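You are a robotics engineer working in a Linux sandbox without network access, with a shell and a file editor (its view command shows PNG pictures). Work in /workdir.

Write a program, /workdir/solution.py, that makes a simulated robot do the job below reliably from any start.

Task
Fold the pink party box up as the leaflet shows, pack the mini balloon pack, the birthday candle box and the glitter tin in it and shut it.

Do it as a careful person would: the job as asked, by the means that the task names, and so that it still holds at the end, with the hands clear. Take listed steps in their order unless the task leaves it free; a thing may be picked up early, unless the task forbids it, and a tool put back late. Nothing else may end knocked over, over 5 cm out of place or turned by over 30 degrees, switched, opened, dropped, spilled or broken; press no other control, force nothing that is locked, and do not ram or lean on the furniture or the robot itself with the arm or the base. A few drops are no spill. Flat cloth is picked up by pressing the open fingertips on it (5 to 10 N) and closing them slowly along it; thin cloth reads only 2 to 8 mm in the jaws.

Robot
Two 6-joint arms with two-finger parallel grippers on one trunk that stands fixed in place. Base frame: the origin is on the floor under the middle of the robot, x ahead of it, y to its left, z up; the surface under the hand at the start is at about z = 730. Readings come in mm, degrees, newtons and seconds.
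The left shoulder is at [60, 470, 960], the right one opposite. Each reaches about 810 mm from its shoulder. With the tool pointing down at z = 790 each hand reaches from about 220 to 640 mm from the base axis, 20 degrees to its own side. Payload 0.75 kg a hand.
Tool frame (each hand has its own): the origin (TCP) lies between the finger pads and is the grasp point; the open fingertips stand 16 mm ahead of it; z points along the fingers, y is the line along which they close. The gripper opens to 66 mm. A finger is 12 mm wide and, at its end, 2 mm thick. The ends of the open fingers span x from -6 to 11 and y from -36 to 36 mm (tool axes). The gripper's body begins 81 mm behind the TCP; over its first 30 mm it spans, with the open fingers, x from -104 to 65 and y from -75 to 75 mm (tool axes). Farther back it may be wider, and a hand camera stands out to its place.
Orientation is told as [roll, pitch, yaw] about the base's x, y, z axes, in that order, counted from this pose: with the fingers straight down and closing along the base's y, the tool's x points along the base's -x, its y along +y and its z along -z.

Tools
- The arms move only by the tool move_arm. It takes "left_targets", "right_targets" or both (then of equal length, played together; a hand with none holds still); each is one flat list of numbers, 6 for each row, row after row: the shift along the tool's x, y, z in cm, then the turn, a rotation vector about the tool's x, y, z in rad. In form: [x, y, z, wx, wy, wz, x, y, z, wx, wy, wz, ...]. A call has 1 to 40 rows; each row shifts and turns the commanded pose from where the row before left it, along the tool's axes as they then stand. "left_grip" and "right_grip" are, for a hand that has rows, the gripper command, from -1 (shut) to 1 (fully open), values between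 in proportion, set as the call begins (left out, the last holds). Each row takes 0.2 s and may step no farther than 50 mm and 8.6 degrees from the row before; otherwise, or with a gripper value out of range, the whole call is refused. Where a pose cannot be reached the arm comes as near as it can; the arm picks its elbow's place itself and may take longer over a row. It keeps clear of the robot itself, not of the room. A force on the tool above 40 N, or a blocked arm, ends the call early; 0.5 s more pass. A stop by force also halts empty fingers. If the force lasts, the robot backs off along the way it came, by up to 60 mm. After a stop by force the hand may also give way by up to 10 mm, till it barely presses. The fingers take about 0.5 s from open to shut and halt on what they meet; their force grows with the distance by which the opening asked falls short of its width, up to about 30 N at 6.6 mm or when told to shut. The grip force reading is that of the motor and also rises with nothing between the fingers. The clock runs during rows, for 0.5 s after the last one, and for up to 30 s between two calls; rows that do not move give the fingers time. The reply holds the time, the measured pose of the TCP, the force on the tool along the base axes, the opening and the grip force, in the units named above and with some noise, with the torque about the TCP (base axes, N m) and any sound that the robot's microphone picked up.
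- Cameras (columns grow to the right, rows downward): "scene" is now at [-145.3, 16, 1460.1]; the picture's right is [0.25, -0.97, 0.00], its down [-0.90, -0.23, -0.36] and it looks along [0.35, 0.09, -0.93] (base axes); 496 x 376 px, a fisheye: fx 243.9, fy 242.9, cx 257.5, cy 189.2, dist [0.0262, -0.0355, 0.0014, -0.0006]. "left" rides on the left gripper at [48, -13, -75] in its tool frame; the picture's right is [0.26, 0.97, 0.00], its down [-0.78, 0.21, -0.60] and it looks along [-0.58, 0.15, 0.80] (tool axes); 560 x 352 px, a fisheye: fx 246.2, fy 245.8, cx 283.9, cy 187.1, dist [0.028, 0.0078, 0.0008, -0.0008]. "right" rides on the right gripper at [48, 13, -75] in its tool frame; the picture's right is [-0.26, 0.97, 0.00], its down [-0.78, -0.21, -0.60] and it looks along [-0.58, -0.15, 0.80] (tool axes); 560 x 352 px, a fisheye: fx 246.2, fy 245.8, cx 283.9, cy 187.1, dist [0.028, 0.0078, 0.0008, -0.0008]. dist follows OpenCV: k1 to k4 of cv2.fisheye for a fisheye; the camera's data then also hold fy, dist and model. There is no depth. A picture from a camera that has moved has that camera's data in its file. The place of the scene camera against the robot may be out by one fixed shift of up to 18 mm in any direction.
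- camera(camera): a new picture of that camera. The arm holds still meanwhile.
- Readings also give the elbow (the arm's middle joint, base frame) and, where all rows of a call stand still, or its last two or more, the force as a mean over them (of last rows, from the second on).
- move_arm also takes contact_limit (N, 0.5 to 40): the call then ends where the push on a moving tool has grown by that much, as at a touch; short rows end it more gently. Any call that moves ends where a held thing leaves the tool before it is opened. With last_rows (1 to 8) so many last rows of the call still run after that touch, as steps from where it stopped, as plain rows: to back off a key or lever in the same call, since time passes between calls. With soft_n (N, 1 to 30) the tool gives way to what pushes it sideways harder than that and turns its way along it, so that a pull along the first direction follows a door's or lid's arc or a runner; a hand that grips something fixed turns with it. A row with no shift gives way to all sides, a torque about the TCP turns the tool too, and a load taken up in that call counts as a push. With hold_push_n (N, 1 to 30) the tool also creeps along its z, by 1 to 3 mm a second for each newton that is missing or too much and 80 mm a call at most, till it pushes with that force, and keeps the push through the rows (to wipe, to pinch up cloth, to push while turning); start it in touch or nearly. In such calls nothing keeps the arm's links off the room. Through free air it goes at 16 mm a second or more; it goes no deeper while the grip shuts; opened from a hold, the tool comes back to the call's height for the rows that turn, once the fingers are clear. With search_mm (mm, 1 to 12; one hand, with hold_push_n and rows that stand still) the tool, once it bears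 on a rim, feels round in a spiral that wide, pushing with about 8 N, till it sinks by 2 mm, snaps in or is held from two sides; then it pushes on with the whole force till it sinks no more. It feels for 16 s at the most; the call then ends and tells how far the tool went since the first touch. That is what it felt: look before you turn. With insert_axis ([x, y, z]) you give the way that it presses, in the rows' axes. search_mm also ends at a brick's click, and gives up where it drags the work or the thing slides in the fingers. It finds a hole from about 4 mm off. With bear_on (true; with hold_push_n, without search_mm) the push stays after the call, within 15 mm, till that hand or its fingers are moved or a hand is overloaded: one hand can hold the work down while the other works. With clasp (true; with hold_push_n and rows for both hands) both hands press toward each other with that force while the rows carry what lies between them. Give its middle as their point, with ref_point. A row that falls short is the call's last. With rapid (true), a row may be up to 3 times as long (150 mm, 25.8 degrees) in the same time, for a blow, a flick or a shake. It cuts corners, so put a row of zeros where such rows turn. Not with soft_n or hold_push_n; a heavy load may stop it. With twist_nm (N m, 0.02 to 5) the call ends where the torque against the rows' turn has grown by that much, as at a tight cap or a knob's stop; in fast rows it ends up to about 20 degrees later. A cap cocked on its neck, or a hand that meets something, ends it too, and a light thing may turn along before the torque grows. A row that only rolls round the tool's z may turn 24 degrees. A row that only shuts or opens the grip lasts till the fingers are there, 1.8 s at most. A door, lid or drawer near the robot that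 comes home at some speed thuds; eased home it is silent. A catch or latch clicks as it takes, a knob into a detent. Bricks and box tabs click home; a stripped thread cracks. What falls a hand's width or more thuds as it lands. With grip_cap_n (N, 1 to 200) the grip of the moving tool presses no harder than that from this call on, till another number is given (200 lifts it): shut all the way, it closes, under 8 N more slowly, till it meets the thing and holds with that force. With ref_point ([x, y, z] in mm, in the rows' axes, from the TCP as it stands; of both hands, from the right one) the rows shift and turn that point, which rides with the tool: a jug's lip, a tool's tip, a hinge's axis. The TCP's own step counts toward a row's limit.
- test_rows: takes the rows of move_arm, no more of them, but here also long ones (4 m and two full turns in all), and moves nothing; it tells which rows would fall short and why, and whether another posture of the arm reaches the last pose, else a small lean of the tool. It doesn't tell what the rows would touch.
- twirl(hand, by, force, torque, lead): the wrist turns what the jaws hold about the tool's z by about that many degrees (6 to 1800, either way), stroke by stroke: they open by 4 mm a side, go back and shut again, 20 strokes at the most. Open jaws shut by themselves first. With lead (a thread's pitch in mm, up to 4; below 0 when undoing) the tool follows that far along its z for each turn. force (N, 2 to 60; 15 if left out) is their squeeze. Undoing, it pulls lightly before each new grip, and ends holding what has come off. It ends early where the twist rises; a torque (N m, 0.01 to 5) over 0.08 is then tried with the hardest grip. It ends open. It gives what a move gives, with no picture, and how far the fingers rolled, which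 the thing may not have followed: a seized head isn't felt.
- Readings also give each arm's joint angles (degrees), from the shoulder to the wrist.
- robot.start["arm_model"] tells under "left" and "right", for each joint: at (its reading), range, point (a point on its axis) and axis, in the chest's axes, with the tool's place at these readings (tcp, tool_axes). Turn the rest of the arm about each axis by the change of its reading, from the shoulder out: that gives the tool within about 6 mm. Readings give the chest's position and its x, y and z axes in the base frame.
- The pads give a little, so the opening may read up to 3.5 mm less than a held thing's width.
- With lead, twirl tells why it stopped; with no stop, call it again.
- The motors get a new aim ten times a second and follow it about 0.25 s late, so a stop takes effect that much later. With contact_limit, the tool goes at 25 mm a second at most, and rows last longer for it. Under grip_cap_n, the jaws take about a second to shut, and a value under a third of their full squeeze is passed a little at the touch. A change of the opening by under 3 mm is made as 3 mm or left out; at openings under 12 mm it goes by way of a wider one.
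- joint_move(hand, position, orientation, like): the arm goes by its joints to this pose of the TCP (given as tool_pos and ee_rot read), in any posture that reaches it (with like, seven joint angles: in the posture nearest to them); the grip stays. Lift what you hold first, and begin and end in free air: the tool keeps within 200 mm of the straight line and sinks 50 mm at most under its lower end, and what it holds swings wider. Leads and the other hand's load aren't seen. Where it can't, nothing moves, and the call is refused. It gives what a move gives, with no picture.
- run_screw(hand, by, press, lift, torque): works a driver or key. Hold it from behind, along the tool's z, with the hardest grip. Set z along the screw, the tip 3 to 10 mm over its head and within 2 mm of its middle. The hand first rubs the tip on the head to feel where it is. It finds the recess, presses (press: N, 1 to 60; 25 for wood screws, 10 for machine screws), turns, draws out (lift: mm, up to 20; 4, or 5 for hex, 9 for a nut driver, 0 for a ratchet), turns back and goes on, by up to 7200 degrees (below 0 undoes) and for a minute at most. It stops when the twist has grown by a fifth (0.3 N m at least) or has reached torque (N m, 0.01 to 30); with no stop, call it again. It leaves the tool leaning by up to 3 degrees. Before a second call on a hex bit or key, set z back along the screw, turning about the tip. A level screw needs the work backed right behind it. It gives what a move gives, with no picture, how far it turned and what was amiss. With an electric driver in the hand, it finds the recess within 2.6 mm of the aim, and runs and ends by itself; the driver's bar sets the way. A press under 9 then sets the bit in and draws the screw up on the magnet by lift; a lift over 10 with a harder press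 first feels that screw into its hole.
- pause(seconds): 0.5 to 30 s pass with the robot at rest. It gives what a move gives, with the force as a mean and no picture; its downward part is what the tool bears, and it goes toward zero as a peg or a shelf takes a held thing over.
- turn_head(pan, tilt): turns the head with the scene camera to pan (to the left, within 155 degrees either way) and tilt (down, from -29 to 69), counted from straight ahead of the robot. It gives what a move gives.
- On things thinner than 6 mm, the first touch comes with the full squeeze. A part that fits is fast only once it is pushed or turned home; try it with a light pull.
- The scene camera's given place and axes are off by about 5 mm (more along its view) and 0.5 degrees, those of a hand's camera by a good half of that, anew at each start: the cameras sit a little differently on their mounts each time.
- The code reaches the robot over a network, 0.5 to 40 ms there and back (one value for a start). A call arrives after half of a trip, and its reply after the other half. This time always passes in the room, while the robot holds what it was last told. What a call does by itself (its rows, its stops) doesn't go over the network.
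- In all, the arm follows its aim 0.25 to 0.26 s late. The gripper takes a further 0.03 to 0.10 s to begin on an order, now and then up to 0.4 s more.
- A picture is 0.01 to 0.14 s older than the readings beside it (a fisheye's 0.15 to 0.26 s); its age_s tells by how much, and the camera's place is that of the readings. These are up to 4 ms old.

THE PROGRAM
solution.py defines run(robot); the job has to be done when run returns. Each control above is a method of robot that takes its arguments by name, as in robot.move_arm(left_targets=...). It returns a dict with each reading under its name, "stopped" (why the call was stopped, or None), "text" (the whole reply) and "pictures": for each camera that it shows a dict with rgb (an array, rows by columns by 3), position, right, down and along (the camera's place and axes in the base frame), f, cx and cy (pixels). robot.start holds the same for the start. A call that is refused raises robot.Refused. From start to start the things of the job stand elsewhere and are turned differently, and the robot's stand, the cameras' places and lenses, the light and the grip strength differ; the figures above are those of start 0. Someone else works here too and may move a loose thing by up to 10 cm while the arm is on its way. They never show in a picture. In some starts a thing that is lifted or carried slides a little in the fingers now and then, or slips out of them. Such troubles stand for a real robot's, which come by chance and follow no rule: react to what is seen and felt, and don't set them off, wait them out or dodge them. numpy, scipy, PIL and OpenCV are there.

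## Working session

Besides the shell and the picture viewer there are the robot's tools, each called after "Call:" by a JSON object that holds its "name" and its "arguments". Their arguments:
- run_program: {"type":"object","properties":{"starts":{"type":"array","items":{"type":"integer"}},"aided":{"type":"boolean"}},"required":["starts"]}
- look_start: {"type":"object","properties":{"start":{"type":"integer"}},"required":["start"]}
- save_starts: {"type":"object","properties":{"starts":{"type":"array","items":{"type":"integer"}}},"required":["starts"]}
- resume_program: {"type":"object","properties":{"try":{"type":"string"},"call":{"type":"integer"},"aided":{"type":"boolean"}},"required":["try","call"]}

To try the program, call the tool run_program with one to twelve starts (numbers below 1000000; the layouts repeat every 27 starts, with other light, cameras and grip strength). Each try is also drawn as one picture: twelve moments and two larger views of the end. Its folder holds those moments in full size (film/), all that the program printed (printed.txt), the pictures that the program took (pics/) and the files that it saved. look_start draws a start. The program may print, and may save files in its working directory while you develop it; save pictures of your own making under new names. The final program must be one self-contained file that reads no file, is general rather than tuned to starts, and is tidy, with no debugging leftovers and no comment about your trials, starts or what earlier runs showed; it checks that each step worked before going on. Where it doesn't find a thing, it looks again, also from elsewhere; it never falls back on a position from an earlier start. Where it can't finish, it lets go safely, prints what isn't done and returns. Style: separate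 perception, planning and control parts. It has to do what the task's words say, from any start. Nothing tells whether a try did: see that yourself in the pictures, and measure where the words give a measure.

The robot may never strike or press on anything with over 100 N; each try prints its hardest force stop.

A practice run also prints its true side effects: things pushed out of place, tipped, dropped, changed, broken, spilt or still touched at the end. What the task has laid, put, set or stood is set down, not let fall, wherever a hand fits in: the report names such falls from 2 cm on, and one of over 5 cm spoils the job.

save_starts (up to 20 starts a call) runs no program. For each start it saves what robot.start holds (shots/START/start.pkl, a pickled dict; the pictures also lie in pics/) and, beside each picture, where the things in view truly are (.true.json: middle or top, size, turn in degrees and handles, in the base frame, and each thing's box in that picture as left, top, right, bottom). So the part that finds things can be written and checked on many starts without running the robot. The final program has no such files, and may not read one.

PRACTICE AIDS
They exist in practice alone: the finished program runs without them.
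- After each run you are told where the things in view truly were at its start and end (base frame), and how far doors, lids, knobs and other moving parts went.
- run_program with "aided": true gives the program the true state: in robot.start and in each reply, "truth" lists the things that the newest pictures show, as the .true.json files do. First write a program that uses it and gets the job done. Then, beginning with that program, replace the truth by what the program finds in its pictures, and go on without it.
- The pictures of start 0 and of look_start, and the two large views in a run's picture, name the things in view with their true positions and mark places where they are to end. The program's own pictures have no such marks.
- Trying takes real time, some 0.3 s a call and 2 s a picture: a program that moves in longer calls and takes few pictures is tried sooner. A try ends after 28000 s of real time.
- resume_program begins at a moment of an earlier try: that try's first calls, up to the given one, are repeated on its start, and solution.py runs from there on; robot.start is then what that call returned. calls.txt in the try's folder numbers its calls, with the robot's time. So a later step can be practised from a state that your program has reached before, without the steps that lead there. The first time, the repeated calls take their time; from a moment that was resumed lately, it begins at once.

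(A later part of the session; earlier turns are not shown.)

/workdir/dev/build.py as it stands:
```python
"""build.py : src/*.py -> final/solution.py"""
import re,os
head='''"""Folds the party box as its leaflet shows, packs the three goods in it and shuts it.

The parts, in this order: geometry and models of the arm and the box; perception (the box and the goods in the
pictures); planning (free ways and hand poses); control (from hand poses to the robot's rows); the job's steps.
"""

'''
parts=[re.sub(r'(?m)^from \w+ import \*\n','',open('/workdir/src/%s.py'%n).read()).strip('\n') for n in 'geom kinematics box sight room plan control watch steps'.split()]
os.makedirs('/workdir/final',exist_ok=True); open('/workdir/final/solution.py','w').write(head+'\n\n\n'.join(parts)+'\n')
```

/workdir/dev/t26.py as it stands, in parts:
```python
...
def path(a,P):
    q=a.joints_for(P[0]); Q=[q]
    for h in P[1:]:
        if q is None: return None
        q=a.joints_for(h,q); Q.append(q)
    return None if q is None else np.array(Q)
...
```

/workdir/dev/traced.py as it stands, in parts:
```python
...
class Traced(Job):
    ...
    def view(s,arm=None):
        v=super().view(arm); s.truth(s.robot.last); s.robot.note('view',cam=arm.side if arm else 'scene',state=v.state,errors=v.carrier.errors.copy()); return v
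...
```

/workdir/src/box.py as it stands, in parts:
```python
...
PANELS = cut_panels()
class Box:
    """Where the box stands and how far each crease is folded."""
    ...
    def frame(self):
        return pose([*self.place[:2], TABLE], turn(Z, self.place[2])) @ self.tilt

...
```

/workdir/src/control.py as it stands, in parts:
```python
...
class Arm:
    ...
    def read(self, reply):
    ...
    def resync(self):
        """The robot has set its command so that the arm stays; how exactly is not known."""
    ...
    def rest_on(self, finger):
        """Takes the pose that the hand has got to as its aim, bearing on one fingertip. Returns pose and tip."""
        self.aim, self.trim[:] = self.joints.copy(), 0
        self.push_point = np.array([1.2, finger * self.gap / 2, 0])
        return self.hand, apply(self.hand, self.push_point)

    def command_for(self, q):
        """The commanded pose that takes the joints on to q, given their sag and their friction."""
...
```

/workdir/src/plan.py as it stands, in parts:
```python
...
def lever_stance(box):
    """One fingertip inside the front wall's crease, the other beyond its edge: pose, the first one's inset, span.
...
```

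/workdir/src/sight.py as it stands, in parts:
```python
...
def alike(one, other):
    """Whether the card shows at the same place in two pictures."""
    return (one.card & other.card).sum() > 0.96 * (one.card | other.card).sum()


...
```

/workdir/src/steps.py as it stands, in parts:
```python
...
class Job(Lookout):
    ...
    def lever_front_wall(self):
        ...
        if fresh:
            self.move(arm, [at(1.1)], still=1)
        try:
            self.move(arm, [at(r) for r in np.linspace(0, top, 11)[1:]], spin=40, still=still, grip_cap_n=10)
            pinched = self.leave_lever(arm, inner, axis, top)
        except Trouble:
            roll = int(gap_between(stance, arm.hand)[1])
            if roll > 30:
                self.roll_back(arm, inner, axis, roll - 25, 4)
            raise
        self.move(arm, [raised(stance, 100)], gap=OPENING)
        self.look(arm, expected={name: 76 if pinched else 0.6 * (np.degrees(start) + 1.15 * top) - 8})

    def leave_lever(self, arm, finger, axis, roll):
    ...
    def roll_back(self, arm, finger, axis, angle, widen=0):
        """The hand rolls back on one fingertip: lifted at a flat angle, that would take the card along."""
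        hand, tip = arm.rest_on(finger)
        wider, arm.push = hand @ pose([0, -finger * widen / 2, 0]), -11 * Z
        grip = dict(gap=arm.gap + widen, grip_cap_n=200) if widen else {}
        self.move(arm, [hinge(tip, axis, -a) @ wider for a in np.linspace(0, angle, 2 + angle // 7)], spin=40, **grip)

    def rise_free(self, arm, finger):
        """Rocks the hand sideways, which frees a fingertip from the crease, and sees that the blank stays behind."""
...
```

```bash
cd /workdir; for s in 230 221 203 123; do echo "--- $s"; grep -n "lever\|roll_back\|rise_free\|CLEAR" runs/114_start$s/trace.txt | grep -v "swing\|press<\|LOOK approach" | sed 's/<raise_long_walls//' | cut -d: -f2- | cut -c1-170 | head -32; done
```

```text
--- 230
72 111s == lever_front_wall
77 116s lever_front_wall:103 l [-78 -4 31] e[-1 1 -0] g66.1 F[1 -2 3] 
82 122s lever_front_wall:106 l [-73 -4 2] e[1 0 -0] g54.9 F[2 0 20]  box[408 233 16 0]
83 123s lever_front_wall:113 l [-73 -4 3] e[0 0 -0] g54.6 F[-3 5 21] 
84 126s lever_front_wall:115 l [-69 -4 23] e[-6 -1 1] g39.8 F[-11 10 30] fw=56 STOP stopped in row 12 (left hand): the force on the tool passed its limit at 40 N (t
85 128s roll_back:143<lever_front_wall l [-76 -5 12] e[1 -1 -4] g42.0 F[5 -4 15] fw=22 box[410 233 16 0]
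85 128s CLEAR stopped in row 12 (left hand): the force on the tool passed its limit at 40 N (the readings are from after the stop)
123 182s == lever_front_wall
128 188s lever_front_wall:103 l [-79 28 52] e[-1 1 -0] g66.1 F[1 0 3] 
133 194s lever_front_wall:106 l [-76 28 2] e[2 -0 -0] g56.8 F[4 -2 21]  box[400 228 18 0]
134 200s lever_front_wall:115 l [-51 28 6] e[6 1 -16] g2.5 F[-1 1 6] fw=134 box[394 227 17 0]
135 201s roll_back:143<leave_lever l [-51 28 6] e[0 0 -0] g2.5 F[-7 8 17] 
136 204s roll_back:143<leave_lever l [-55 28 3] e[-4 -1 -2] g2.5 F[-0 -4 14] fw=81
137 204s leave_lever:134<lever_front_wall l [-55 27 4] e[-0 0 -1] g2.5 F[-0 3 4] 
138 206s let_go<leave_lever:135<lever_front_wall l [-71 26 81] e[0 -0 -1] g39.5 F[-0 1 -6] fw=77
139 207s lever_front_wall:122 l [-69 26 100] e[1 -1 -0] g65.5 F[-1 -0 -6] 
141 208s lever_front_wall:123 
142 208s LOOK lever_front_wall:123 moved[-9.7 1.0 0.0][-0.0 -0.0 0.1] err[-3.5 -3.0 -0.3][-0.0 -0.4 -0.2] fw=77(77)
--- 221
72 107s == lever_front_wall
77 112s lever_front_wall:103 l [-73 3 33] e[0 1 1] g66.0 F[1 -1 3] 
82 118s lever_front_wall:106 l [-68 2 1] e[2 -0 -0] g56.6 F[4 -1 17]  box[422 230 4 0]
83 119s lever_front_wall:113 l [-68 2 2] e[0 -0 -0] g56.5 F[-4 4 17] 
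84 122s lever_front_wall:115 l [-57 2 23] e[-2 -1 1] g46.8 F[-13 9 28] fw=64
85 124s roll_back:143<leave_lever l [-60 2 14] e[2 0 -9] g7.3 F[4 -3 -2] fw=30 box[428 231 5 0] STOP stopped in row 2 (left hand): the held thing left the tool; the comma
86 125s roll_back:143<leave_lever l [-65 3 21] e[-3 1 -2] g0.0 F[2 -1 -5] 
87 128s roll_back:143<leave_lever l [-68 4 8] e[-7 5 -14] g0.0 F[7 -5 -2] fw=15 box[424 234 3 1]
88 128s leave_lever:134<lever_front_wall l [-68 4 7] e[-1 -0 -1] g0.0 F[0 1 5] 
89 130s let_go<leave_lever:135<lever_front_wall l [-52 1 85] e[-1 0 -2] g40.0 F[-1 1 -6] fw=23 box[400 232 3 0]
90 132s lever_front_wall:122 l [-47 -2 101] e[0 1 -1] g66.0 F[-1 1 -6] 
92 133s lever_front_wall:123 
93 133s LOOK lever_front_wall:123 moved[-24.3 3.4 0.0][-0.0 -0.0 -1.9] err[1.5 3.4 -0.3][-0.0 0.4 0.1] fw=21(23)
93 133s == lever_front_wall
99 136s lever_front_wall:103 l [-74 34 51] e[-1 1 -0] g66.0 F[2 -0 2] 
104 142s lever_front_wall:106 l [-69 33 2] e[4 0 0] g48.2 F[5 -2 19] fw=34 box[395 232 3 -0]
105 148s lever_front_wall:115 l [-48 33 5] e[5 1 -13] g2.5 F[-0 0 8] fw=134 box[390 233 3 -0]
106 149s roll_back:143<leave_lever l [-47 33 5] e[0 -0 -0] g2.4 F[-4 3 14] 
107 152s roll_back:143<leave_lever l [-51 33 3] e[-3 -0 -1] g2.5 F[2 -2 14] fw=80
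108 153s leave_lever:134<lever_front_wall l [-51 33 2] e[-1 -0 -1] g2.4 F[-1 3 2] 
109 155s let_go<leave_lever:135<lever_front_wall l [-67 35 82] e[-1 2 -1] g40.4 F[1 0 -6] fw=77
110 156s lever_front_wall:122 l [-64 31 102] e[-0 -0 0] g66.0 F[-6 5 1] 
112 157s lever_front_wall:123 
113 157s LOOK lever_front_wall:123 moved[-11.0 1.1 0.0][0.0 0.0 -0.0] err[-0.1 3.0 -0.3][-0.0 0.1 0.3] fw=78(77)
--- 203
72 106s == lever_front_wall
77 111s lever_front_wall:103 l [-79 -5 31] e[-1 -0 0] g66.1 F[0 1 3] 
82 116s lever_front_wall:106 l [-74 -6 2] e[-1 0 -0] g56.0 F[1 1 21]  box[407 231 14 0]
83 118s lever_front_wall:113 l [-74 -6 3] e[1 0 -0] g54.9 F[-3 5 21] 
84 121s lever_front_wall:115 l [-50 -5 9] e[7 2 -14] g9.2 F[-2 2 12]  box[403 230 14 -0]
85 122s roll_back:143<leave_lever l [-50 -4 4] e[0 1 -5] g0.0 F[-4 4 10] 
86 125s roll_back:143<leave_lever l [-50 -5 4] e[-0 -1 -0] g0.0 F[3 -4 14] 
87 125s leave_lever:134<lever_front_wall l [-50 -5 4] e[-0 -0 -0] g0.0 F[-2 7 4] 
88 127s let_go<leave_lever:135<lever_front_wall l [-55 -4 82] e[0 -2 -1] g40.0 F[-0 1 -4]  box[394 225 15 0]
89 128s lever_front_wall:122 l [-58 -2 101] e[1 0 -1] g66.1 F[-0 0 -5] 
91 129s lever_front_wall:123 
92 129s LOOK lever_front_wall:123 moved[-17.8 -2.1 0.0][-0.0 -0.0 -0.1] err[-2.8 -3.0 -0.4][-0.0 0.1 -0.2] fw=1(0)
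92 129s == lever_front_wall
97 132s lever_front_wall:103 l [-76 -5 33] e[-3 -1 1] g66.1 F[1 -1 4] 
102 138s lever_front_wall:106 l [-72 -4 2] e[-1 -0 -0] g57.4 F[2 0 24]  box[390 224 15 -0]
103 138s lever_front_wall:113 l [-72 -4 3] e[0 0 -0] g57.1 F[-3 7 23] 
104 141s lever_front_wall:115 l [-58 -3 24] e[1 0 0] g49.3 F[-9 9 30] fw=66
105 142s roll_back:143<leave_lever l [-58 -4 24] e[-0 -0 0] g49.3 F[-4 3 17] 
106 143s roll_back:143<leave_lever l [-59 -4 24] e[1 -0 -1] g51.5 F[6 -3 13] fw=32
107 145s roll_back:143<leave_lever l [-70 -4 16] e[-0 -0 0] g57.1 F[3 -2 17] 
109 146s leave_lever:131<lever_front_wall 
111 149s rise_free:149<leave_lever l [-70 -5 15] e[-1 -3 -0] g57.7 F[-3 4 13] 
112 150s rise_free:150<leave_lever l [-71 -4 45] e[-2 -1 -1] g58.5 F[3 -4 -7] 
113 151s rise_free:151<leave_lever 
115 152s rise_free:152<leave_lever l [-71 -3 83] e[-3 -1 -2] g58.5 F[-1 1 -5] 
116 153s rise_free:153<leave_lever 
118 154s lever_front_wall:122 l [-70 -4 100] e[-1 -1 -1] g66.1 F[4 -8 -4] 
120 155s lever_front_wall:123 
121 155s LOOK lever_front_wall:123 moved[-4.5 0.9 0.0][-0.0 0.0 1.2] err[-2.9 -2.6 -0.3][-0.0 0.2 -0.2] fw=30(30)
--- 123
72 105s == lever_front_wall
77 110s lever_front_wall:103 l [-76 0 31] e[-0 -0 0] g66.0 F[2 -3 4] 
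82 116s lever_front_wall:106 l [-76 2 3] e[-3 -0 -1] g46.5 F[-0 -0 17]  box[361 211 15 0]
83 117s lever_front_wall:113 l [-76 2 4] e[0 -0 0] g46.4 F[-3 6 18] 
84 120s lever_front_wall:115 l [-66 2 22] e[-2 -1 2] g43.8 F[-11 12 32] fw=54
85 121s roll_back:143<leave_lever l [-66 2 23] e[0 -0 0] g43.7 F[-4 6 19] 
86 122s roll_back:143<leave_lever l [-68 1 23] e[1 -0 -1] g45.2 F[6 -3 14] fw=25
87 123s roll_back:143<leave_lever l [-77 1 15] e[0 -0 -0] g51.0 F[3 -2 14] 
89 124s leave_lever:131<lever_front_wall 
91 128s rise_free:149<leave_lever l [-77 1 15] e[0 -0 0] g51.4 F[-4 7 13] 
92 128s rise_free:150<leave_lever l [-77 0 44] e[0 -1 -1] g52.3 F[4 -2 -6] 
93 129s rise_free:151<leave_lever 
95 130s rise_free:152<leave_lever l [-77 -0 85] e[-0 -1 0] g52.3 F[-1 1 -6] 
96 132s rise_free:153<leave_lever 
98 133s lever_front_wall:122 l [-74 -2 102] e[-1 -2 0] g66.0 F[4 -8 -4] 
100 134s lever_front_wall:123 
101 134s LOOK lever_front_wall:123 moved[-2.6 -0.3 0.0][-0.0 -0.0 -0.1] err[-1.9 2.4 -0.2][-0.0 0.3 0.5] fw=24(24)
101 134s == lever_front_wall
106 137s lever_front_wall:103 l [-76 33 56] e[0 1 2] g66.0 F[1 -2 3] 
111 143s lever_front_wall:106 l [-74 33 4] e[0 0 -0] g38.7 F[1 -2 20] fw=38 box[356 210 15 0]
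112 149s lever_front_wall:115 l [-61 34 14] e[4 0 -2] g24.1 F[-6 8 26] fw=107
113 150s roll_back:143<leave_lever l [-60 34 14] e[0 -0 -0] g23.5 F[-10 9 16] 
114 153s roll_back:143<leave_lever l [-55 33 4] e[5 -1 2] g2.5 F[6 -2 17] fw=78 box[351 209 16 0]
115 154s leave_lever:134<lever_front_wall l [-54 33 4] e[1 0 -1] g2.3 F[-1 3 -5] 
116 156s let_go<leave_lever:135<lever_front_wall l [-70 31 83] e[-0 -1 -0] g40.4 F[1 0 -5] fw=60
117 158s lever_front_wall:122 l [-68 32 101] e[-1 -0 -0] g66.0 F[-1 0 -6] 
119 159s lever_front_wall:123 
120 159s LOOK lever_front_wall:123 moved[-10.0 1.2 0.0][-0.0 0.0 1.0] err[-2.0 3.0 -0.2][-0.0 -0.4 0.5] fw=61(60)
```

```bash
cd /workdir; python3 - <<'E'
p='src/steps.py'; s=open(p).read()
s=s.replace('''                self.roll_back(arm, inner, axis, roll - 25, 4)
            raise
''','''                self.roll_back(arm, inner, axis, roll - 25, 4)
                if arm.gap > 35:
                    self.rise_free(arm, inner)
            raise
''')
open(p,'w').write(s)
p='src/sight.py'; s=open(p).read()
s=s.replace("> 0.96 * (one.card","> 0.93 * (one.card")
open(p,'w').write(s)
E
cat > dev/stuckx.py <<'E'
import sys; sys.path.insert(0,'/workdir/dev')
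from traced import *
import steps
_al=steps.alike
def al(a,b):
    print('IoU %.3f'%((a.card&b.card).sum()/(a.card|b.card).sum())); return _al(a,b)
steps.alike=al
class T(Traced):
    def setup(s,push=11):
        arm=s.left; arm.resync(); s.right.resync()
        s.box=Box(411,232,16,{'front wall':26})
        stance=lever_stance(Box(411,232,16))[0]; panel=PANELS['front wall']
        s.out,s.axis=s.box.frame[:3,:3]@panel.out,s.box.frame[:3,:3]@panel.axis
        s.inner=-np.sign(stance[:3,1]@s.out)
        arm.rest_on(s.inner); arm.push=-push*Z; arm.command=arm.command_for(arm.joints.copy())
    def tell(s,t):
        s.view(); s.view(s.left); print(t,s.T['box']['centre'],s.T['box']['yaw'],s.ang['front wall'],s.left.gap)
E
cat > solution.py <<'E'
import sys; sys.path.insert(0,'/workdir/dev')
from stuckx import *
def run(robot):
    s=T(robot,resume=('107_start230',72)); s.setup(); arm=s.left
    s.tell('start')
    s.rise_free(arm,s.inner); s.tell('end')
E
```

```text
(no output)
```

Call:
{"name": "resume_program", "arguments": {"try": "106_start230", "call": 87, "aided": true}}

```text
start 230: the program ran to its end; ended at 137 s after 13 calls; force stops 0; side effects: none; picture: runs/115_start230/film.png
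truly, at the start (base frame, mm): pink party box middle [437.0, 256.0, 731.0], turned -75.0 degrees; mini balloon pack middle [417.0, -91.0, 747.0], turned 102.0 degrees; pink party box inside top [441.0, 257.0, 733.0], turned -75.0 degrees; birthday candle box middle [585.0, -68.0, 747.0], turned 95.0 degrees; glitter tin middle [501.0, -80.0, 747.0], turned 98.0 degrees; pink party box front wall middle [361.0, 236.0, 731.0], turned to 0.0 degrees (shut 90.0, open 0.0); pink party box left front ear middle [336.0, 335.0, 731.0], turned to -0.0 degrees (shut 90.0, open 0.0); pink party box left outer wall middle [408.0, 363.0, 731.0], turned to -0.0 degrees (shut 90.0, open 0.0); pink party box right front ear middle [388.0, 137.0, 731.0], turned to -0.0 degrees (shut 90.0, open 0.0); pink party box left wall top middle [400.0, 393.0, 731.0], turned to -0.0 degrees (shut 90.0, open 0.0); pink party box right outer wall middle [465.0, 149.0, 731.0], turned to -0.0 degrees (shut 90.0, open 0.0); pink party box left inner wall middle [393.0, 422.0, 731.0], turned to -0.0 degrees (shut 90.0, open 0.0); pink party box back wall middle [513.0, 276.0, 731.0], turned to -0.0 degrees (shut 90.0, open 0.0); pink party box left back ear middle [486.0, 375.0, 731.0], turned to 0.0 degrees (shut 90.0, open 0.0); pink party box right wall top middle [473.0, 119.0, 731.0], turned to -0.0 degrees (shut 90.0, open 0.0); pink party box right back ear middle [538.0, 177.0, 731.0], turned to 0.0 degrees (shut 90.0, open 0.0)
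truly, at the end (base frame, mm): pink party box middle [414.0, 235.0, 732.0], turned -74.0 degrees; mini balloon pack middle [417.0, -91.0, 747.0], turned 102.0 degrees; pink party box inside top [417.0, 237.0, 733.0], turned -74.0 degrees; birthday candle box middle [585.0, -68.0, 747.0], turned 95.0 degrees; glitter tin middle [501.0, -80.0, 747.0], turned 98.0 degrees; pink party box front wall middle [340.0, 215.0, 743.0], turned to 25.1 degrees (shut 90.0, open 0.0); pink party box right front ear middle [369.0, 117.0, 743.0], turned to 0.1 degrees (shut 90.0, open 0.0); pink party box left front ear middle [313.0, 313.0, 743.0], turned to 0.3 degrees (shut 90.0, open 0.0); pink party box right outer wall middle [444.0, 129.0, 732.0], turned to 0.7 degrees (shut 90.0, open 0.0); pink party box left outer wall middle [383.0, 342.0, 732.0], turned to 0.7 degrees (shut 90.0, open 0.0); pink party box back wall middle [490.0, 257.0, 732.0], turned to -0.0 degrees (shut 90.0, open 0.0); pink party box right wall top middle [452.0, 99.0, 732.0], turned to -0.0 degrees (shut 90.0, open 0.0); pink party box left wall top middle [375.0, 372.0, 732.0], turned to -0.0 degrees (shut 90.0, open 0.0); pink party box right back ear middle [516.0, 158.0, 732.0], turned to 0.1 degrees (shut 90.0, open 0.0); pink party box right inner wall middle [461.0, 70.0, 733.0], turned to -0.0 degrees (shut 90.0, open 0.0); pink party box left back ear middle [460.0, 355.0, 732.0], turned to 0.4 degrees (shut 90.0, open 0.0)
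truly, parts that move: pink party box front wall turns from 90 (shut) to 0 (open) degrees: 0 at the start, 0 to 55.5 on the way, 25.1 at the end; pink party box left front ear turns from 90 (shut) to 0 (open) degrees: -0 at the start, -0 to 0.3 on the way, 0.3 at the end; pink party box left outer wall turns from 90 (shut) to 0 (open) degrees: -0 at the start, -0 to 1.4 on the way, 0.7 at the end; pink party box right front ear turns from 90 (shut) to 0 (open) degrees: -0 at the start, -0 to 0.1 on the way, 0.1 at the end; pink party box left wall top turns from 90 (shut) to 0 (open) degrees: -0 at the start, -0 to -0 on the way, -0 at the end; pink party box right outer wall turns from 90 (shut) to 0 (open) degrees: -0 at the start, -0 to 1.3 on the way, 0.7 at the end; pink party box left inner wall turns from 90 (shut) to 0 (open) degrees: -0 at the start, -0 to -0 on the way, -0 at the end; pink party box back wall turns from 90 (shut) to 0 (open) degrees: -0 at the start, -0.2 to 0.1 on the way, -0 at the end
start [414.0, 235.0, 731.0] -74.0 25.6 49.3
IoU 0.824
end [414.0, 235.0, 732.0] -74.0 25.1 50.7
```

```bash
cd /workdir; cat > solution.py <<'E'
import sys; sys.path.insert(0,'/workdir/dev')
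from stuckx import *
def run(robot):
    s=T(robot,resume=('107_start230',72)); s.setup(); arm=s.left
    s.tell('start')
    real=steps.hinge; n=[0]
    def h(p,a,d):
        n[0]+=1
        return real(p,a,d*(n[0]>5))
    steps.hinge=h
    s.rise_free(arm,s.inner); s.tell('end')
E
```

```text
(no output)
```

Call:
{"name": "resume_program", "arguments": {"try": "106_start230", "call": 87, "aided": true}}

```text
start 230: the program ran to its end; ended at 136 s after 13 calls; force stops 0; side effects: none; picture: runs/116_start230/film.png
truly, at the start (base frame, mm): pink party box middle [437.0, 256.0, 731.0], turned -75.0 degrees; mini balloon pack middle [417.0, -91.0, 747.0], turned 102.0 degrees; pink party box inside top [441.0, 257.0, 733.0], turned -75.0 degrees; birthday candle box middle [585.0, -68.0, 747.0], turned 95.0 degrees; glitter tin middle [501.0, -80.0, 747.0], turned 98.0 degrees; pink party box front wall middle [361.0, 236.0, 731.0], turned to 0.0 degrees (shut 90.0, open 0.0); pink party box left front ear middle [336.0, 335.0, 731.0], turned to -0.0 degrees (shut 90.0, open 0.0); pink party box left outer wall middle [408.0, 363.0, 731.0], turned to -0.0 degrees (shut 90.0, open 0.0); pink party box right front ear middle [388.0, 137.0, 731.0], turned to -0.0 degrees (shut 90.0, open 0.0); pink party box left wall top middle [400.0, 393.0, 731.0], turned to -0.0 degrees (shut 90.0, open 0.0); pink party box right outer wall middle [465.0, 149.0, 731.0], turned to -0.0 degrees (shut 90.0, open 0.0); pink party box left inner wall middle [393.0, 422.0, 731.0], turned to -0.0 degrees (shut 90.0, open 0.0); pink party box back wall middle [513.0, 276.0, 731.0], turned to -0.0 degrees (shut 90.0, open 0.0); pink party box left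 back ear middle [486.0, 375.0, 731.0], turned to 0.0 degrees (shut 90.0, open 0.0); pink party box right wall top middle [473.0, 119.0, 731.0], turned to -0.0 degrees (shut 90.0, open 0.0); pink party box right back ear middle [538.0, 177.0, 731.0], turned to 0.0 degrees (shut 90.0, open 0.0)
truly, at the end (base frame, mm): pink party box middle [414.0, 235.0, 732.0], turned -74.0 degrees; mini balloon pack middle [417.0, -91.0, 747.0], turned 102.0 degrees; pink party box inside top [418.0, 237.0, 733.0], turned -74.0 degrees; birthday candle box middle [585.0, -68.0, 747.0], turned 95.0 degrees; glitter tin middle [501.0, -80.0, 747.0], turned 98.0 degrees; pink party box front wall middle [341.0, 215.0, 743.0], turned to 25.6 degrees (shut 90.0, open 0.0); pink party box right front ear middle [370.0, 117.0, 743.0], turned to 0.1 degrees (shut 90.0, open 0.0); pink party box left front ear middle [314.0, 313.0, 743.0], turned to 0.3 degrees (shut 90.0, open 0.0); pink party box right outer wall middle [444.0, 129.0, 732.0], turned to 0.8 degrees (shut 90.0, open 0.0); pink party box left outer wall middle [383.0, 342.0, 732.0], turned to 0.8 degrees (shut 90.0, open 0.0); pink party box back wall middle [490.0, 257.0, 732.0], turned to -0.0 degrees (shut 90.0, open 0.0); pink party box right wall top middle [453.0, 99.0, 732.0], turned to -0.0 degrees (shut 90.0, open 0.0); pink party box left wall top middle [375.0, 372.0, 732.0], turned to -0.0 degrees (shut 90.0, open 0.0); pink party box right back ear middle [517.0, 158.0, 732.0], turned to 0.1 degrees (shut 90.0, open 0.0); pink party box left back ear middle [460.0, 355.0, 732.0], turned to 0.4 degrees (shut 90.0, open 0.0); pink party box right inner wall middle [461.0, 70.0, 733.0], turned to -0.0 degrees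 (shut 90.0, open 0.0)
truly, parts that move: pink party box front wall turns from 90 (shut) to 0 (open) degrees: 0 at the start, 0 to 55.5 on the way, 25.6 at the end; pink party box left front ear turns from 90 (shut) to 0 (open) degrees: -0 at the start, -0 to 0.3 on the way, 0.3 at the end; pink party box left outer wall turns from 90 (shut) to 0 (open) degrees: -0 at the start, -0 to 1.4 on the way, 0.8 at the end; pink party box right front ear turns from 90 (shut) to 0 (open) degrees: -0 at the start, -0 to 0.1 on the way, 0.1 at the end; pink party box left wall top turns from 90 (shut) to 0 (open) degrees: -0 at the start, -0 to -0 on the way, -0 at the end; pink party box right outer wall turns from 90 (shut) to 0 (open) degrees: -0 at the start, -0 to 1.3 on the way, 0.8 at the end; pink party box left inner wall turns from 90 (shut) to 0 (open) degrees: -0 at the start, -0 to -0 on the way, -0 at the end; pink party box back wall turns from 90 (shut) to 0 (open) degrees: -0 at the start, -0.2 to 0.1 on the way, -0 at the end
start [414.0, 235.0, 731.0] -74.0 25.6 49.3
IoU 0.831
end [414.0, 235.0, 732.0] -74.0 25.6 50.7
```

```bash
cd /workdir; cat > solution.py <<'E'
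import sys; sys.path.insert(0,'/workdir/dev')
from stuckx import *
def run(robot):
    s=T(robot,resume=('107_start230',72)); s.setup(); arm=s.left
    s.tell('start')
    s.roll_back(arm,s.inner,s.axis,30,7); s.tell('rolled')
    s.rise_free(arm,s.inner); s.tell('end')
E
```

```text
(no output)
```

Call:
{"name": "resume_program", "arguments": {"try": "106_start230", "call": 86, "aided": true}}

```text
start 230: the program ran to its end; ended at 139 s after 17 calls; force stops 0; side effects: none; picture: runs/117_start230/film.png
truly, at the start (base frame, mm): pink party box middle [437.0, 256.0, 731.0], turned -75.0 degrees; mini balloon pack middle [417.0, -91.0, 747.0], turned 102.0 degrees; pink party box inside top [441.0, 257.0, 733.0], turned -75.0 degrees; birthday candle box middle [585.0, -68.0, 747.0], turned 95.0 degrees; glitter tin middle [501.0, -80.0, 747.0], turned 98.0 degrees; pink party box front wall middle [361.0, 236.0, 731.0], turned to 0.0 degrees (shut 90.0, open 0.0); pink party box left front ear middle [336.0, 335.0, 731.0], turned to -0.0 degrees (shut 90.0, open 0.0); pink party box left outer wall middle [408.0, 363.0, 731.0], turned to -0.0 degrees (shut 90.0, open 0.0); pink party box right front ear middle [388.0, 137.0, 731.0], turned to -0.0 degrees (shut 90.0, open 0.0); pink party box left wall top middle [400.0, 393.0, 731.0], turned to -0.0 degrees (shut 90.0, open 0.0); pink party box right outer wall middle [465.0, 149.0, 731.0], turned to -0.0 degrees (shut 90.0, open 0.0); pink party box left inner wall middle [393.0, 422.0, 731.0], turned to -0.0 degrees (shut 90.0, open 0.0); pink party box back wall middle [513.0, 276.0, 731.0], turned to -0.0 degrees (shut 90.0, open 0.0); pink party box left back ear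 middle [486.0, 375.0, 731.0], turned to 0.0 degrees (shut 90.0, open 0.0); pink party box right wall top middle [473.0, 119.0, 731.0], turned to -0.0 degrees (shut 90.0, open 0.0); pink party box right back ear middle [538.0, 177.0, 731.0], turned to 0.0 degrees (shut 90.0, open 0.0)
truly, at the end (base frame, mm): pink party box middle [416.0, 234.0, 732.0], turned -76.0 degrees; mini balloon pack middle [417.0, -91.0, 747.0], turned 102.0 degrees; pink party box inside top [420.0, 235.0, 733.0], turned -76.0 degrees; birthday candle box middle [585.0, -68.0, 747.0], turned 95.0 degrees; glitter tin middle [501.0, -80.0, 747.0], turned 98.0 degrees; pink party box front wall middle [341.0, 216.0, 741.0], turned to 19.8 degrees (shut 90.0, open 0.0); pink party box right front ear middle [366.0, 117.0, 740.0], turned to 0.1 degrees (shut 90.0, open 0.0); pink party box left front ear middle [318.0, 316.0, 740.0], turned to 0.3 degrees (shut 90.0, open 0.0); pink party box right outer wall middle [442.0, 126.0, 732.0], turned to 0.8 degrees (shut 90.0, open 0.0); pink party box left outer wall middle [390.0, 342.0, 732.0], turned to 0.7 degrees (shut 90.0, open 0.0); pink party box right wall top middle [449.0, 96.0, 732.0], turned to -0.0 degrees (shut 90.0, open 0.0); pink party box back wall middle [493.0, 253.0, 732.0], turned to -0.4 degrees (shut 90.0, open 0.0); pink party box left wall top middle [382.0, 372.0, 732.0], turned to -0.0 degrees (shut 90.0, open 0.0); pink party box right back ear middle [515.0, 153.0, 732.0], turned to 0.1 degrees (shut 90.0, open 0.0); pink party box right inner wall middle [456.0, 67.0, 733.0], turned to -0.0 degrees (shut 90.0, open 0.0); pink party box left back ear middle [467.0, 352.0, 732.0], turned to 0.4 degrees (shut 90.0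, open 0.0)
truly, parts that move: pink party box front wall turns from 90 (shut) to 0 (open) degrees: 0 at the start, 0 to 55.5 on the way, 19.8 at the end; pink party box left front ear turns from 90 (shut) to 0 (open) degrees: -0 at the start, -0 to 0.3 on the way, 0.3 at the end; pink party box left outer wall turns from 90 (shut) to 0 (open) degrees: -0 at the start, -0 to 2.3 on the way, 0.7 at the end; pink party box right front ear turns from 90 (shut) to 0 (open) degrees: -0 at the start, -0 to 0.1 on the way, 0.1 at the end; pink party box left wall top turns from 90 (shut) to 0 (open) degrees: -0 at the start, -0 to -0 on the way, -0 at the end; pink party box right outer wall turns from 90 (shut) to 0 (open) degrees: -0 at the start, -0 to 2.5 on the way, 0.8 at the end; pink party box left inner wall turns from 90 (shut) to 0 (open) degrees: -0 at the start, -0 to -0 on the way, -0 at the end; pink party box back wall turns from 90 (shut) to 0 (open) degrees: -0 at the start, -0.4 to -0 on the way, -0.4 at the end
start [414.0, 235.0, 731.0] -74.0 26.2 43.7
rolled [413.0, 235.0, 743.0] -74.0 26.2 50.4
IoU 0.834
end [416.0, 234.0, 732.0] -76.0 19.8 50.7
```

```bash
cd /workdir; cat > solution.py <<'E'
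import sys; sys.path.insert(0,'/workdir/dev')
from stuckx import *
def run(robot):
    s=T(robot,resume=('107_start230',72)); s.setup(); arm=s.left
    s.tell('start')
    s.roll_back(arm,s.inner,s.axis,30,7); s.tell('rolled')
    real=steps.hinge; n=[0]
    def h(p,a,d):
        n[0]+=1
        return real(p,a,d*(n[0]>5))
    steps.hinge=h
    s.rise_free(arm,s.inner); s.tell('end')
E
```

```text
(no output)
```

Call:
{"name": "resume_program", "arguments": {"try": "106_start230", "call": 86, "aided": true}}

```text
start 230: the program ran to its end; ended at 149 s after 28 calls; force stops 0; side effects: none; picture: runs/118_start230/film.png
truly, at the start (base frame, mm): pink party box middle [437.0, 256.0, 731.0], turned -75.0 degrees; mini balloon pack middle [417.0, -91.0, 747.0], turned 102.0 degrees; pink party box inside top [441.0, 257.0, 733.0], turned -75.0 degrees; birthday candle box middle [585.0, -68.0, 747.0], turned 95.0 degrees; glitter tin middle [501.0, -80.0, 747.0], turned 98.0 degrees; pink party box front wall middle [361.0, 236.0, 731.0], turned to 0.0 degrees (shut 90.0, open 0.0); pink party box left front ear middle [336.0, 335.0, 731.0], turned to -0.0 degrees (shut 90.0, open 0.0); pink party box left outer wall middle [408.0, 363.0, 731.0], turned to -0.0 degrees (shut 90.0, open 0.0); pink party box right front ear middle [388.0, 137.0, 731.0], turned to -0.0 degrees (shut 90.0, open 0.0); pink party box left wall top middle [400.0, 393.0, 731.0], turned to -0.0 degrees (shut 90.0, open 0.0); pink party box right outer wall middle [465.0, 149.0, 731.0], turned to -0.0 degrees (shut 90.0, open 0.0); pink party box left inner wall middle [393.0, 422.0, 731.0], turned to -0.0 degrees (shut 90.0, open 0.0); pink party box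 back wall middle [513.0, 276.0, 731.0], turned to -0.0 degrees (shut 90.0, open 0.0); pink party box left back ear middle [486.0, 375.0, 731.0], turned to 0.0 degrees (shut 90.0, open 0.0); pink party box right wall top middle [473.0, 119.0, 731.0], turned to -0.0 degrees (shut 90.0, open 0.0); pink party box right back ear middle [538.0, 177.0, 731.0], turned to 0.0 degrees (shut 90.0, open 0.0)
truly, at the end (base frame, mm): pink party box middle [416.0, 234.0, 732.0], turned -75.0 degrees; mini balloon pack middle [417.0, -91.0, 747.0], turned 102.0 degrees; pink party box inside top [420.0, 235.0, 733.0], turned -75.0 degrees; birthday candle box middle [585.0, -68.0, 747.0], turned 95.0 degrees; glitter tin middle [501.0, -80.0, 747.0], turned 98.0 degrees; pink party box front wall middle [342.0, 214.0, 741.0], turned to 19.8 degrees (shut 90.0, open 0.0); pink party box right front ear middle [368.0, 115.0, 740.0], turned to 0.1 degrees (shut 90.0, open 0.0); pink party box left front ear middle [317.0, 313.0, 740.0], turned to 0.3 degrees (shut 90.0, open 0.0); pink party box right outer wall middle [444.0, 126.0, 732.0], turned to 0.8 degrees (shut 90.0, open 0.0); pink party box left outer wall middle [388.0, 341.0, 732.0], turned to 0.8 degrees (shut 90.0, open 0.0); pink party box back wall middle [493.0, 254.0, 732.0], turned to -0.3 degrees (shut 90.0, open 0.0); pink party box right wall top middle [452.0, 96.0, 732.0], turned to -0.0 degrees (shut 90.0, open 0.0); pink party box left wall top middle [381.0, 371.0, 732.0], turned to -0.0 degrees (shut 90.0, open 0.0); pink party box right back ear middle [517.0, 154.0, 732.0], turned to 0.1 degrees (shut 90.0, open 0.0); pink party box right inner wall middle [460.0, 67.0, 733.0], turned to -0.0 degrees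 (shut 90.0, open 0.0); pink party box left back ear middle [466.0, 352.0, 732.0], turned to 0.4 degrees (shut 90.0, open 0.0)
truly, parts that move: pink party box front wall turns from 90 (shut) to 0 (open) degrees: 0 at the start, 0 to 55.5 on the way, 19.8 at the end; pink party box left front ear turns from 90 (shut) to 0 (open) degrees: -0 at the start, -0 to 0.3 on the way, 0.3 at the end; pink party box left outer wall turns from 90 (shut) to 0 (open) degrees: -0 at the start, -0 to 2.6 on the way, 0.8 at the end; pink party box right front ear turns from 90 (shut) to 0 (open) degrees: -0 at the start, -0 to 0.1 on the way, 0.1 at the end; pink party box left wall top turns from 90 (shut) to 0 (open) degrees: -0 at the start, -0 to -0 on the way, -0 at the end; pink party box right outer wall turns from 90 (shut) to 0 (open) degrees: -0 at the start, -0 to 2.6 on the way, 0.8 at the end; pink party box left inner wall turns from 90 (shut) to 0 (open) degrees: -0 at the start, -0 to -0 on the way, -0 at the end; pink party box back wall turns from 90 (shut) to 0 (open) degrees: -0 at the start, -0.3 to -0 on the way, -0.3 at the end
start [414.0, 235.0, 731.0] -74.0 26.2 43.7
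rolled [413.0, 235.0, 743.0] -74.0 26.2 50.1
IoU 0.982
IoU 0.830
end [416.0, 234.0, 732.0] -75.0 19.8 50.7
```

```bash
cd /workdir; cut -c1-170 runs/118_start230/trace.txt
```

```text
74 128s  fw=26 box[414 235 16 0]
76 129s roll_back:145 l [-76 -4 19] e[-1 -0 -0] g50.1 F[7 -6 8] row=3 box[412 234 16 14]
78 130s  
80 132s rise_free:151 l [-77 -4 18] e[-0 0 0] g50.4 F[9 -6 9] 
81 133s rise_free:152 l [-76 -5 19] e[-6 5 0] g50.7 F[1 -3 -7]  box[406 236 15 40]
82 134s rise_free:153 
84 135s rise_free:154 l [-75 -4 20] e[-4 1 1] g50.7 F[-2 2 -6]  box[409 233 15 84]
85 136s rise_free:155 
87 138s press<rise_free:157 l [-76 -5 20] e[-3 2 1] g50.7 F[-4 6 4]  box[406 234 14 22]
88 139s press<rise_free:157 l [-75 -4 20] e[-1 -1 1] g50.4 F[-5 7 8]  box[412 233 16 15]
89 140s press<rise_free:157 l [-75 -4 19] e[0 -1 -0] g49.6 F[-1 6 16] 
90 140s press<rise_free:157 l [-76 -4 18] e[0 -1 -0] g49.3 F[-2 6 16] low=3 box[413 234 16 12]
91 144s rise_free:151 l [-80 -6 12] e[2 -2 0] g49.8 F[-4 6 13] fw=19 box[417 233 15 0]
92 145s rise_free:152 l [-81 -6 42] e[-0 -1 -0] g50.7 F[2 -1 -5] 
93 146s rise_free:153 
95 147s rise_free:154 l [-81 -6 82] e[-1 -1 0] g50.7 F[1 -0 -5] 
96 148s rise_free:155 
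99 149s  
```

```bash
cd /workdir; python3 dev/build.py && cp final/solution.py solution.py && cp solution.py old/solution_119.py; diff old/solution_106.py solution.py; python3 -m pyflakes solution.py 2>/dev/null; awk 'length>120' solution.py | wc -l; md5sum solution.py
```

```text
501a502,506
> def alike(one, other):
>     """Whether the card shows at the same place in two pictures."""
>     return (one.card & other.card).sum() > 0.93 * (one.card | other.card).sum()
> 
> 
1490a1496,1497
>                 if arm.gap > 35:
>                     self.rise_free(arm, inner)
1501c1508
<             self.let_up(arm, [raised(arm.hand, 15), raised(arm.hand, 55)])
---
>             self.rise_free(arm, finger)
1513a1521,1533
> 
>     def rise_free(self, arm, finger):
>         """Rocks the hand sideways, which frees a fingertip from the crease, and sees that the blank stays behind."""
>         hand, tip = arm.rest_on(finger)
>         for rock in (14, 18, 22):
>             self.move(arm, [hinge(tip, self.box.frame[:3, 0], rock * f) @ hand for f in (0.5, 1, 0, -1, 0)], spin=40)
>             self.let_up(arm, [raised(hand, 15), raised(hand, 30)])
>             low = self.view(arm)
>             self.move(arm, [raised(hand, 70)])
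>             if not alike(low, self.view(arm)):
>                 return
>             self.press(arm, hand, 11)
>         raise Trouble("the blank hangs on a finger")
0
1dd9516eac529b2bb339fc6834a5eca2  solution.py
```

Call:
{"name": "run_program", "arguments": {"starts": [235,236,237,238,239,240,241,242,243,244,257,258]}}

```text
start 235: the program ran to its end; ended at 821 s after 514 calls; force stops 0; side effects: none; picture: runs/119_start235/film.png
truly, at the start (base frame, mm): pink party box middle [303.0, 259.0, 731.0], turned -81.0 degrees; mini balloon pack middle [361.0, -43.0, 747.0], turned -3.0 degrees; pink party box inside top [307.0, 260.0, 733.0], turned -81.0 degrees; birthday candle box middle [339.0, -212.0, 747.0], turned -10.0 degrees; glitter tin middle [350.0, -127.0, 747.0], turned -7.0 degrees; goods board middle [350.0, -127.0, 734.0], turned -7.0 degrees; pink party box lid middle [458.0, 283.0, 731.0], turned to -0.0 degrees (shut 90.0, open 0.0); pink party box left lid wing middle [444.0, 374.0, 731.0], turned to 0.0 degrees (shut 90.0, open 0.0); pink party box back wall middle [381.0, 271.0, 731.0], turned to -0.0 degrees (shut 90.0, open 0.0); pink party box right inner wall middle [330.0, 89.0, 731.0], turned to -0.0 degrees (shut 90.0, open 0.0); pink party box tuck flap middle [530.0, 295.0, 731.0], turned to -0.0 degrees (shut 90.0, open 0.0); pink party box left back ear middle [364.0, 372.0, 731.0], turned to 0.0 degrees (shut 90.0, open 0.0); pink party box right lid wing middle [472.0, 192.0, 731.0], turned to 0.0 degrees (shut 90.0, open 0.0); pink party box right wall top middle [325.0, 119.0, 731.0], turned to -0.0 degrees (shut 90.0, open 0.0); pink party box right back ear middle [396.0, 170.0, 731.0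], turned to 0.0 degrees (shut 90.0, open 0.0); pink party box left outer wall middle [286.0, 369.0, 731.0], turned to -0.0 degrees (shut 90.0, open 0.0)
truly, at the end (base frame, mm): pink party box inside top [322.0, 106.0, 733.0], turned -90.0 degrees; goods board middle [350.0, -128.0, 734.0], turned -7.0 degrees; pink party box right wall top middle [318.0, 26.0, 787.0], turned to 81.8 degrees (shut 90.0, open 0.0); pink party box right outer wall middle [317.0, 23.0, 759.0], turned to 89.5 degrees (shut 90.0, open 0.0); pink party box right inner wall middle [318.0, 30.0, 761.0], turned to 97.4 degrees (shut 90.0, open 0.0); pink party box right lid wing middle [318.0, 36.0, 764.0], turned to 94.7 degrees (shut 90.0, open 0.0); pink party box left wall top middle [318.0, 187.0, 787.0], turned to 83.3 degrees (shut 90.0, open 0.0); pink party box left outer wall middle [318.0, 190.0, 759.0], turned to 89.5 degrees (shut 90.0, open 0.0); pink party box left inner wall middle [318.0, 183.0, 761.0], turned to 95.9 degrees (shut 90.0, open 0.0); pink party box left front ear middle [289.0, 187.0, 758.0], turned to 89.4 degrees (shut 90.0, open 0.0); pink party box lid middle [318.0, 106.0, 784.0], turned to 91.5 degrees (shut 90.0, open 0.0); pink party box back wall middle [369.0, 106.0, 759.0], turned to 91.1 degrees (shut 90.0, open 0.0); pink party box tuck flap middle [269.0, 107.0, 758.0], turned to 88.0 degrees (shut 90.0, open 0.0); pink party box front wall middle [266.0, 107.0, 759.0], turned to 89.3 degrees (shut 90.0, open 0.0); bubble tub middle [618.0, -417.0, 1172.0], turned -89.0 degrees; confetti tube middle [620.0, -424.0, 845.0], turned -95.0 degrees
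truly, parts that move: pink party box lid turns from 90 (shut) to 0 (open) degrees: -0 at the start, -1.5 to 91.5 on the way, 91.5 at the end; pink party box left lid wing turns from 90 (shut) to 0 (open) degrees: 0 at the start, -1.9 to 164.9 on the way, 97.5 at the end; pink party box back wall turns from 90 (shut) to 0 (open) degrees: -0 at the start, -0.3 to 135.9 on the way, 91.1 at the end; pink party box right inner wall turns from 90 (shut) to 0 (open) degrees: -0 at the start, -3 to 110 on the way, 97.4 at the end; pink party box tuck flap turns from 90 (shut) to 0 (open) degrees: -0 at the start, -0 to 103.8 on the way, 88 at the end; pink party box left back ear turns from 90 (shut) to 0 (open) degrees: 0 at the start, -2.3 to 140 on the way, 89.4 at the end; pink party box right lid wing turns from 90 (shut) to 0 (open) degrees: 0 at the start, -1.2 to 159.6 on the way, 94.7 at the end; pink party box right wall top turns from 90 (shut) to 0 (open) degrees: -0 at the start, -2.2 to 99.5 on the way, 81.8 at the end
The box is folded, packed and shut.

start 236: the program ran to its end; ended at 818 s after 514 calls; force stops 0; side effects: none; picture: runs/119_start236/film.png
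truly, at the start (base frame, mm): pink party box middle [380.0, 270.0, 731.0], turned -89.0 degrees; mini balloon pack middle [297.0, -88.0, 747.0], turned 92.0 degrees; pink party box inside top [384.0, 271.0, 733.0], turned -89.0 degrees; birthday candle box middle [467.0, -94.0, 747.0], turned 85.0 degrees; glitter tin middle [382.0, -91.0, 747.0], turned 88.0 degrees; pink party box left outer wall middle [378.0, 381.0, 731.0], turned to -0.0 degrees (shut 90.0, open 0.0); pink party box left back ear middle [456.0, 374.0, 731.0], turned to 0.0 degrees (shut 90.0, open 0.0); pink party box left wall top middle [378.0, 412.0, 731.0], turned to -0.0 degrees (shut 90.0, open 0.0); pink party box back wall middle [460.0, 272.0, 731.0], turned to -0.0 degrees (shut 90.0, open 0.0); pink party box left front ear middle [301.0, 371.0, 731.0], turned to -0.0 degrees (shut 90.0, open 0.0); pink party box left inner wall middle [377.0, 442.0, 731.0], turned to -0.0 degrees (shut 90.0, open 0.0); pink party box front wall middle [302.0, 269.0, 731.0], turned to 0.0 degrees (shut 90.0, open 0.0); pink party box left lid wing middle [536.0, 365.0, 731.0], turned to 0.0 degrees (shut 90.0, open 0.0); pink party box lid middle [537.0, 273.0, 731.0], turned to -0.0 degrees (shut 90.0, open 0.0); pink party box right outer wall middle [382.0, 159.0, 731.0], turned to -0.0 degrees (shut 90.0, open 0.0); pink party box right back ear middle [460.0, 170.0, 731.0], turned to 0.0 degrees (shut 90.0, open 0.0)
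truly, at the end (base frame, mm): pink party box inside top [330.0, 101.0, 733.0], turned -89.0 degrees; pink party box right wall top middle [328.0, 20.0, 787.0], turned to 82.1 degrees (shut 90.0, open 0.0); goods board middle [382.0, -91.0, 734.0], turned 88.0 degrees; pink party box right outer wall middle [328.0, 17.0, 759.0], turned to 89.5 degrees (shut 90.0, open 0.0); pink party box right inner wall middle [328.0, 24.0, 761.0], turned to 97.1 degrees (shut 90.0, open 0.0); pink party box right lid wing middle [329.0, 31.0, 764.0], turned to 96.3 degrees (shut 90.0, open 0.0); pink party box left wall top middle [325.0, 181.0, 787.0], turned to 83.9 degrees (shut 90.0, open 0.0); pink party box left outer wall middle [325.0, 184.0, 759.0], turned to 89.5 degrees (shut 90.0, open 0.0); pink party box left inner wall middle [325.0, 177.0, 761.0], turned to 95.3 degrees (shut 90.0, open 0.0); pink party box left front ear middle [295.0, 180.0, 758.0], turned to 89.4 degrees (shut 90.0, open 0.0); pink party box lid middle [327.0, 101.0, 784.0], turned to 91.3 degrees (shut 90.0, open 0.0); pink party box back wall middle [377.0, 102.0, 759.0], turned to 91.3 degrees (shut 90.0, open 0.0); pink party box tuck flap middle [278.0, 100.0, 758.0], turned to 88.3 degrees (shut 90.0, open 0.0); pink party box front wall middle [275.0, 100.0, 759.0], turned to 89.1 degrees (shut 90.0, open 0.0); bubble tub middle [618.0, -417.0, 1172.0], turned -89.0 degrees; confetti tube middle [620.0, -424.0, 845.0], turned -95.0 degrees
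truly, parts that move: pink party box left outer wall turns from 90 (shut) to 0 (open) degrees: -0 at the start, -0.2 to 90.5 on the way, 89.5 at the end; pink party box left back ear turns from 90 (shut) to 0 (open) degrees: 0 at the start, -1.2 to 140.4 on the way, 89.5 at the end; pink party box left wall top turns from 90 (shut) to 0 (open) degrees: -0 at the start, -0 to 99.7 on the way, 83.9 at the end; pink party box back wall turns from 90 (shut) to 0 (open) degrees: -0 at the start, -0.2 to 135.1 on the way, 91.3 at the end; pink party box left front ear turns from 90 (shut) to 0 (open) degrees: -0 at the start, -4.9 to 140.9 on the way, 89.4 at the end; pink party box left inner wall turns from 90 (shut) to 0 (open) degrees: -0 at the start, -2.5 to 109.5 on the way, 95.3 at the end; pink party box front wall turns from 90 (shut) to 0 (open) degrees: 0 at the start, 0 to 138.3 on the way, 89.1 at the end; pink party box left lid wing turns from 90 (shut) to 0 (open) degrees: 0 at the start, -1.5 to 161.2 on the way, 95.8 at the end
The box is folded, packed and shut.

start 237: the program ran to its end; ended at 826 s after 525 calls; force stops 0; side effects: none; picture: runs/119_start237/film.png
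truly, at the start (base frame, mm): pink party box middle [297.0, 240.0, 731.0], turned -78.0 degrees; mini balloon pack middle [410.0, -115.0, 747.0], turned -81.0 degrees; pink party box inside top [301.0, 241.0, 733.0], turned -78.0 degrees; birthday candle box middle [241.0, -131.0, 747.0], turned -88.0 degrees; glitter tin middle [326.0, -123.0, 747.0], turned -85.0 degrees; goods board middle [326.0, -123.0, 734.0], turned -85.0 degrees; pink party box back wall middle [374.0, 256.0, 731.0], turned to -0.0 degrees (shut 90.0, open 0.0); pink party box right inner wall middle [333.0, 72.0, 731.0], turned to -0.0 degrees (shut 90.0, open 0.0); pink party box lid middle [450.0, 273.0, 731.0], turned to -0.0 degrees (shut 90.0, open 0.0); pink party box left back ear middle [351.0, 356.0, 731.0], turned to 0.0 degrees (shut 90.0, open 0.0); pink party box left lid wing middle [431.0, 363.0, 731.0], turned to 0.0 degrees (shut 90.0, open 0.0); pink party box right wall top middle [327.0, 101.0, 731.0], turned to -0.0 degrees (shut 90.0, open 0.0); pink party box right back ear middle [394.0, 156.0, 731.0], turned to 0.0 degrees (shut 90.0, open 0.0); pink party box right lid wing middle [470.0, 183.0, 731.0], turned to 0.0 degrees (shut 90.0, open 0.0); pink party box left outer wall middle [274.0, 348.0, 731.0], turned to -0.0 degrees (shut 90.0, open 0.0); pink party box tuck flap middle [522.0, 288.0, 731.0], turned to -0.0 degrees (shut 90.0, open 0.0)
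truly, at the end (base frame, mm): pink party box inside top [325.0, 106.0, 733.0], turned -90.0 degrees; goods board middle [326.0, -123.0, 734.0], turned -85.0 degrees; pink party box right wall top middle [321.0, 25.0, 787.0], turned to 86.5 degrees (shut 90.0, open 0.0); pink party box right outer wall middle [321.0, 22.0, 759.0], turned to 89.5 degrees (shut 90.0, open 0.0); pink party box right lid wing middle [322.0, 35.0, 764.0], turned to 92.7 degrees (shut 90.0, open 0.0); pink party box right inner wall middle [321.0, 29.0, 760.0], turned to 92.7 degrees (shut 90.0, open 0.0); pink party box left wall top middle [321.0, 186.0, 787.0], turned to 79.8 degrees (shut 90.0, open 0.0); pink party box left outer wall middle [321.0, 189.0, 759.0], turned to 89.6 degrees (shut 90.0, open 0.0); pink party box left inner wall middle [321.0, 182.0, 761.0], turned to 99.3 degrees (shut 90.0, open 0.0); pink party box left front ear middle [291.0, 186.0, 758.0], turned to 89.4 degrees (shut 90.0, open 0.0); pink party box lid middle [321.0, 106.0, 784.0], turned to 91.3 degrees (shut 90.0, open 0.0); pink party box back wall middle [372.0, 106.0, 759.0], turned to 91.3 degrees (shut 90.0, open 0.0); pink party box tuck flap middle [272.0, 106.0, 758.0], turned to 88.2 degrees (shut 90.0, open 0.0); pink party box front wall middle [269.0, 106.0, 759.0], turned to 89.1 degrees (shut 90.0, open 0.0); link lead middle [640.0, -147.0, 733.0]; link plug middle [618.0, -14.0, 738.0], turned 166.0 degrees
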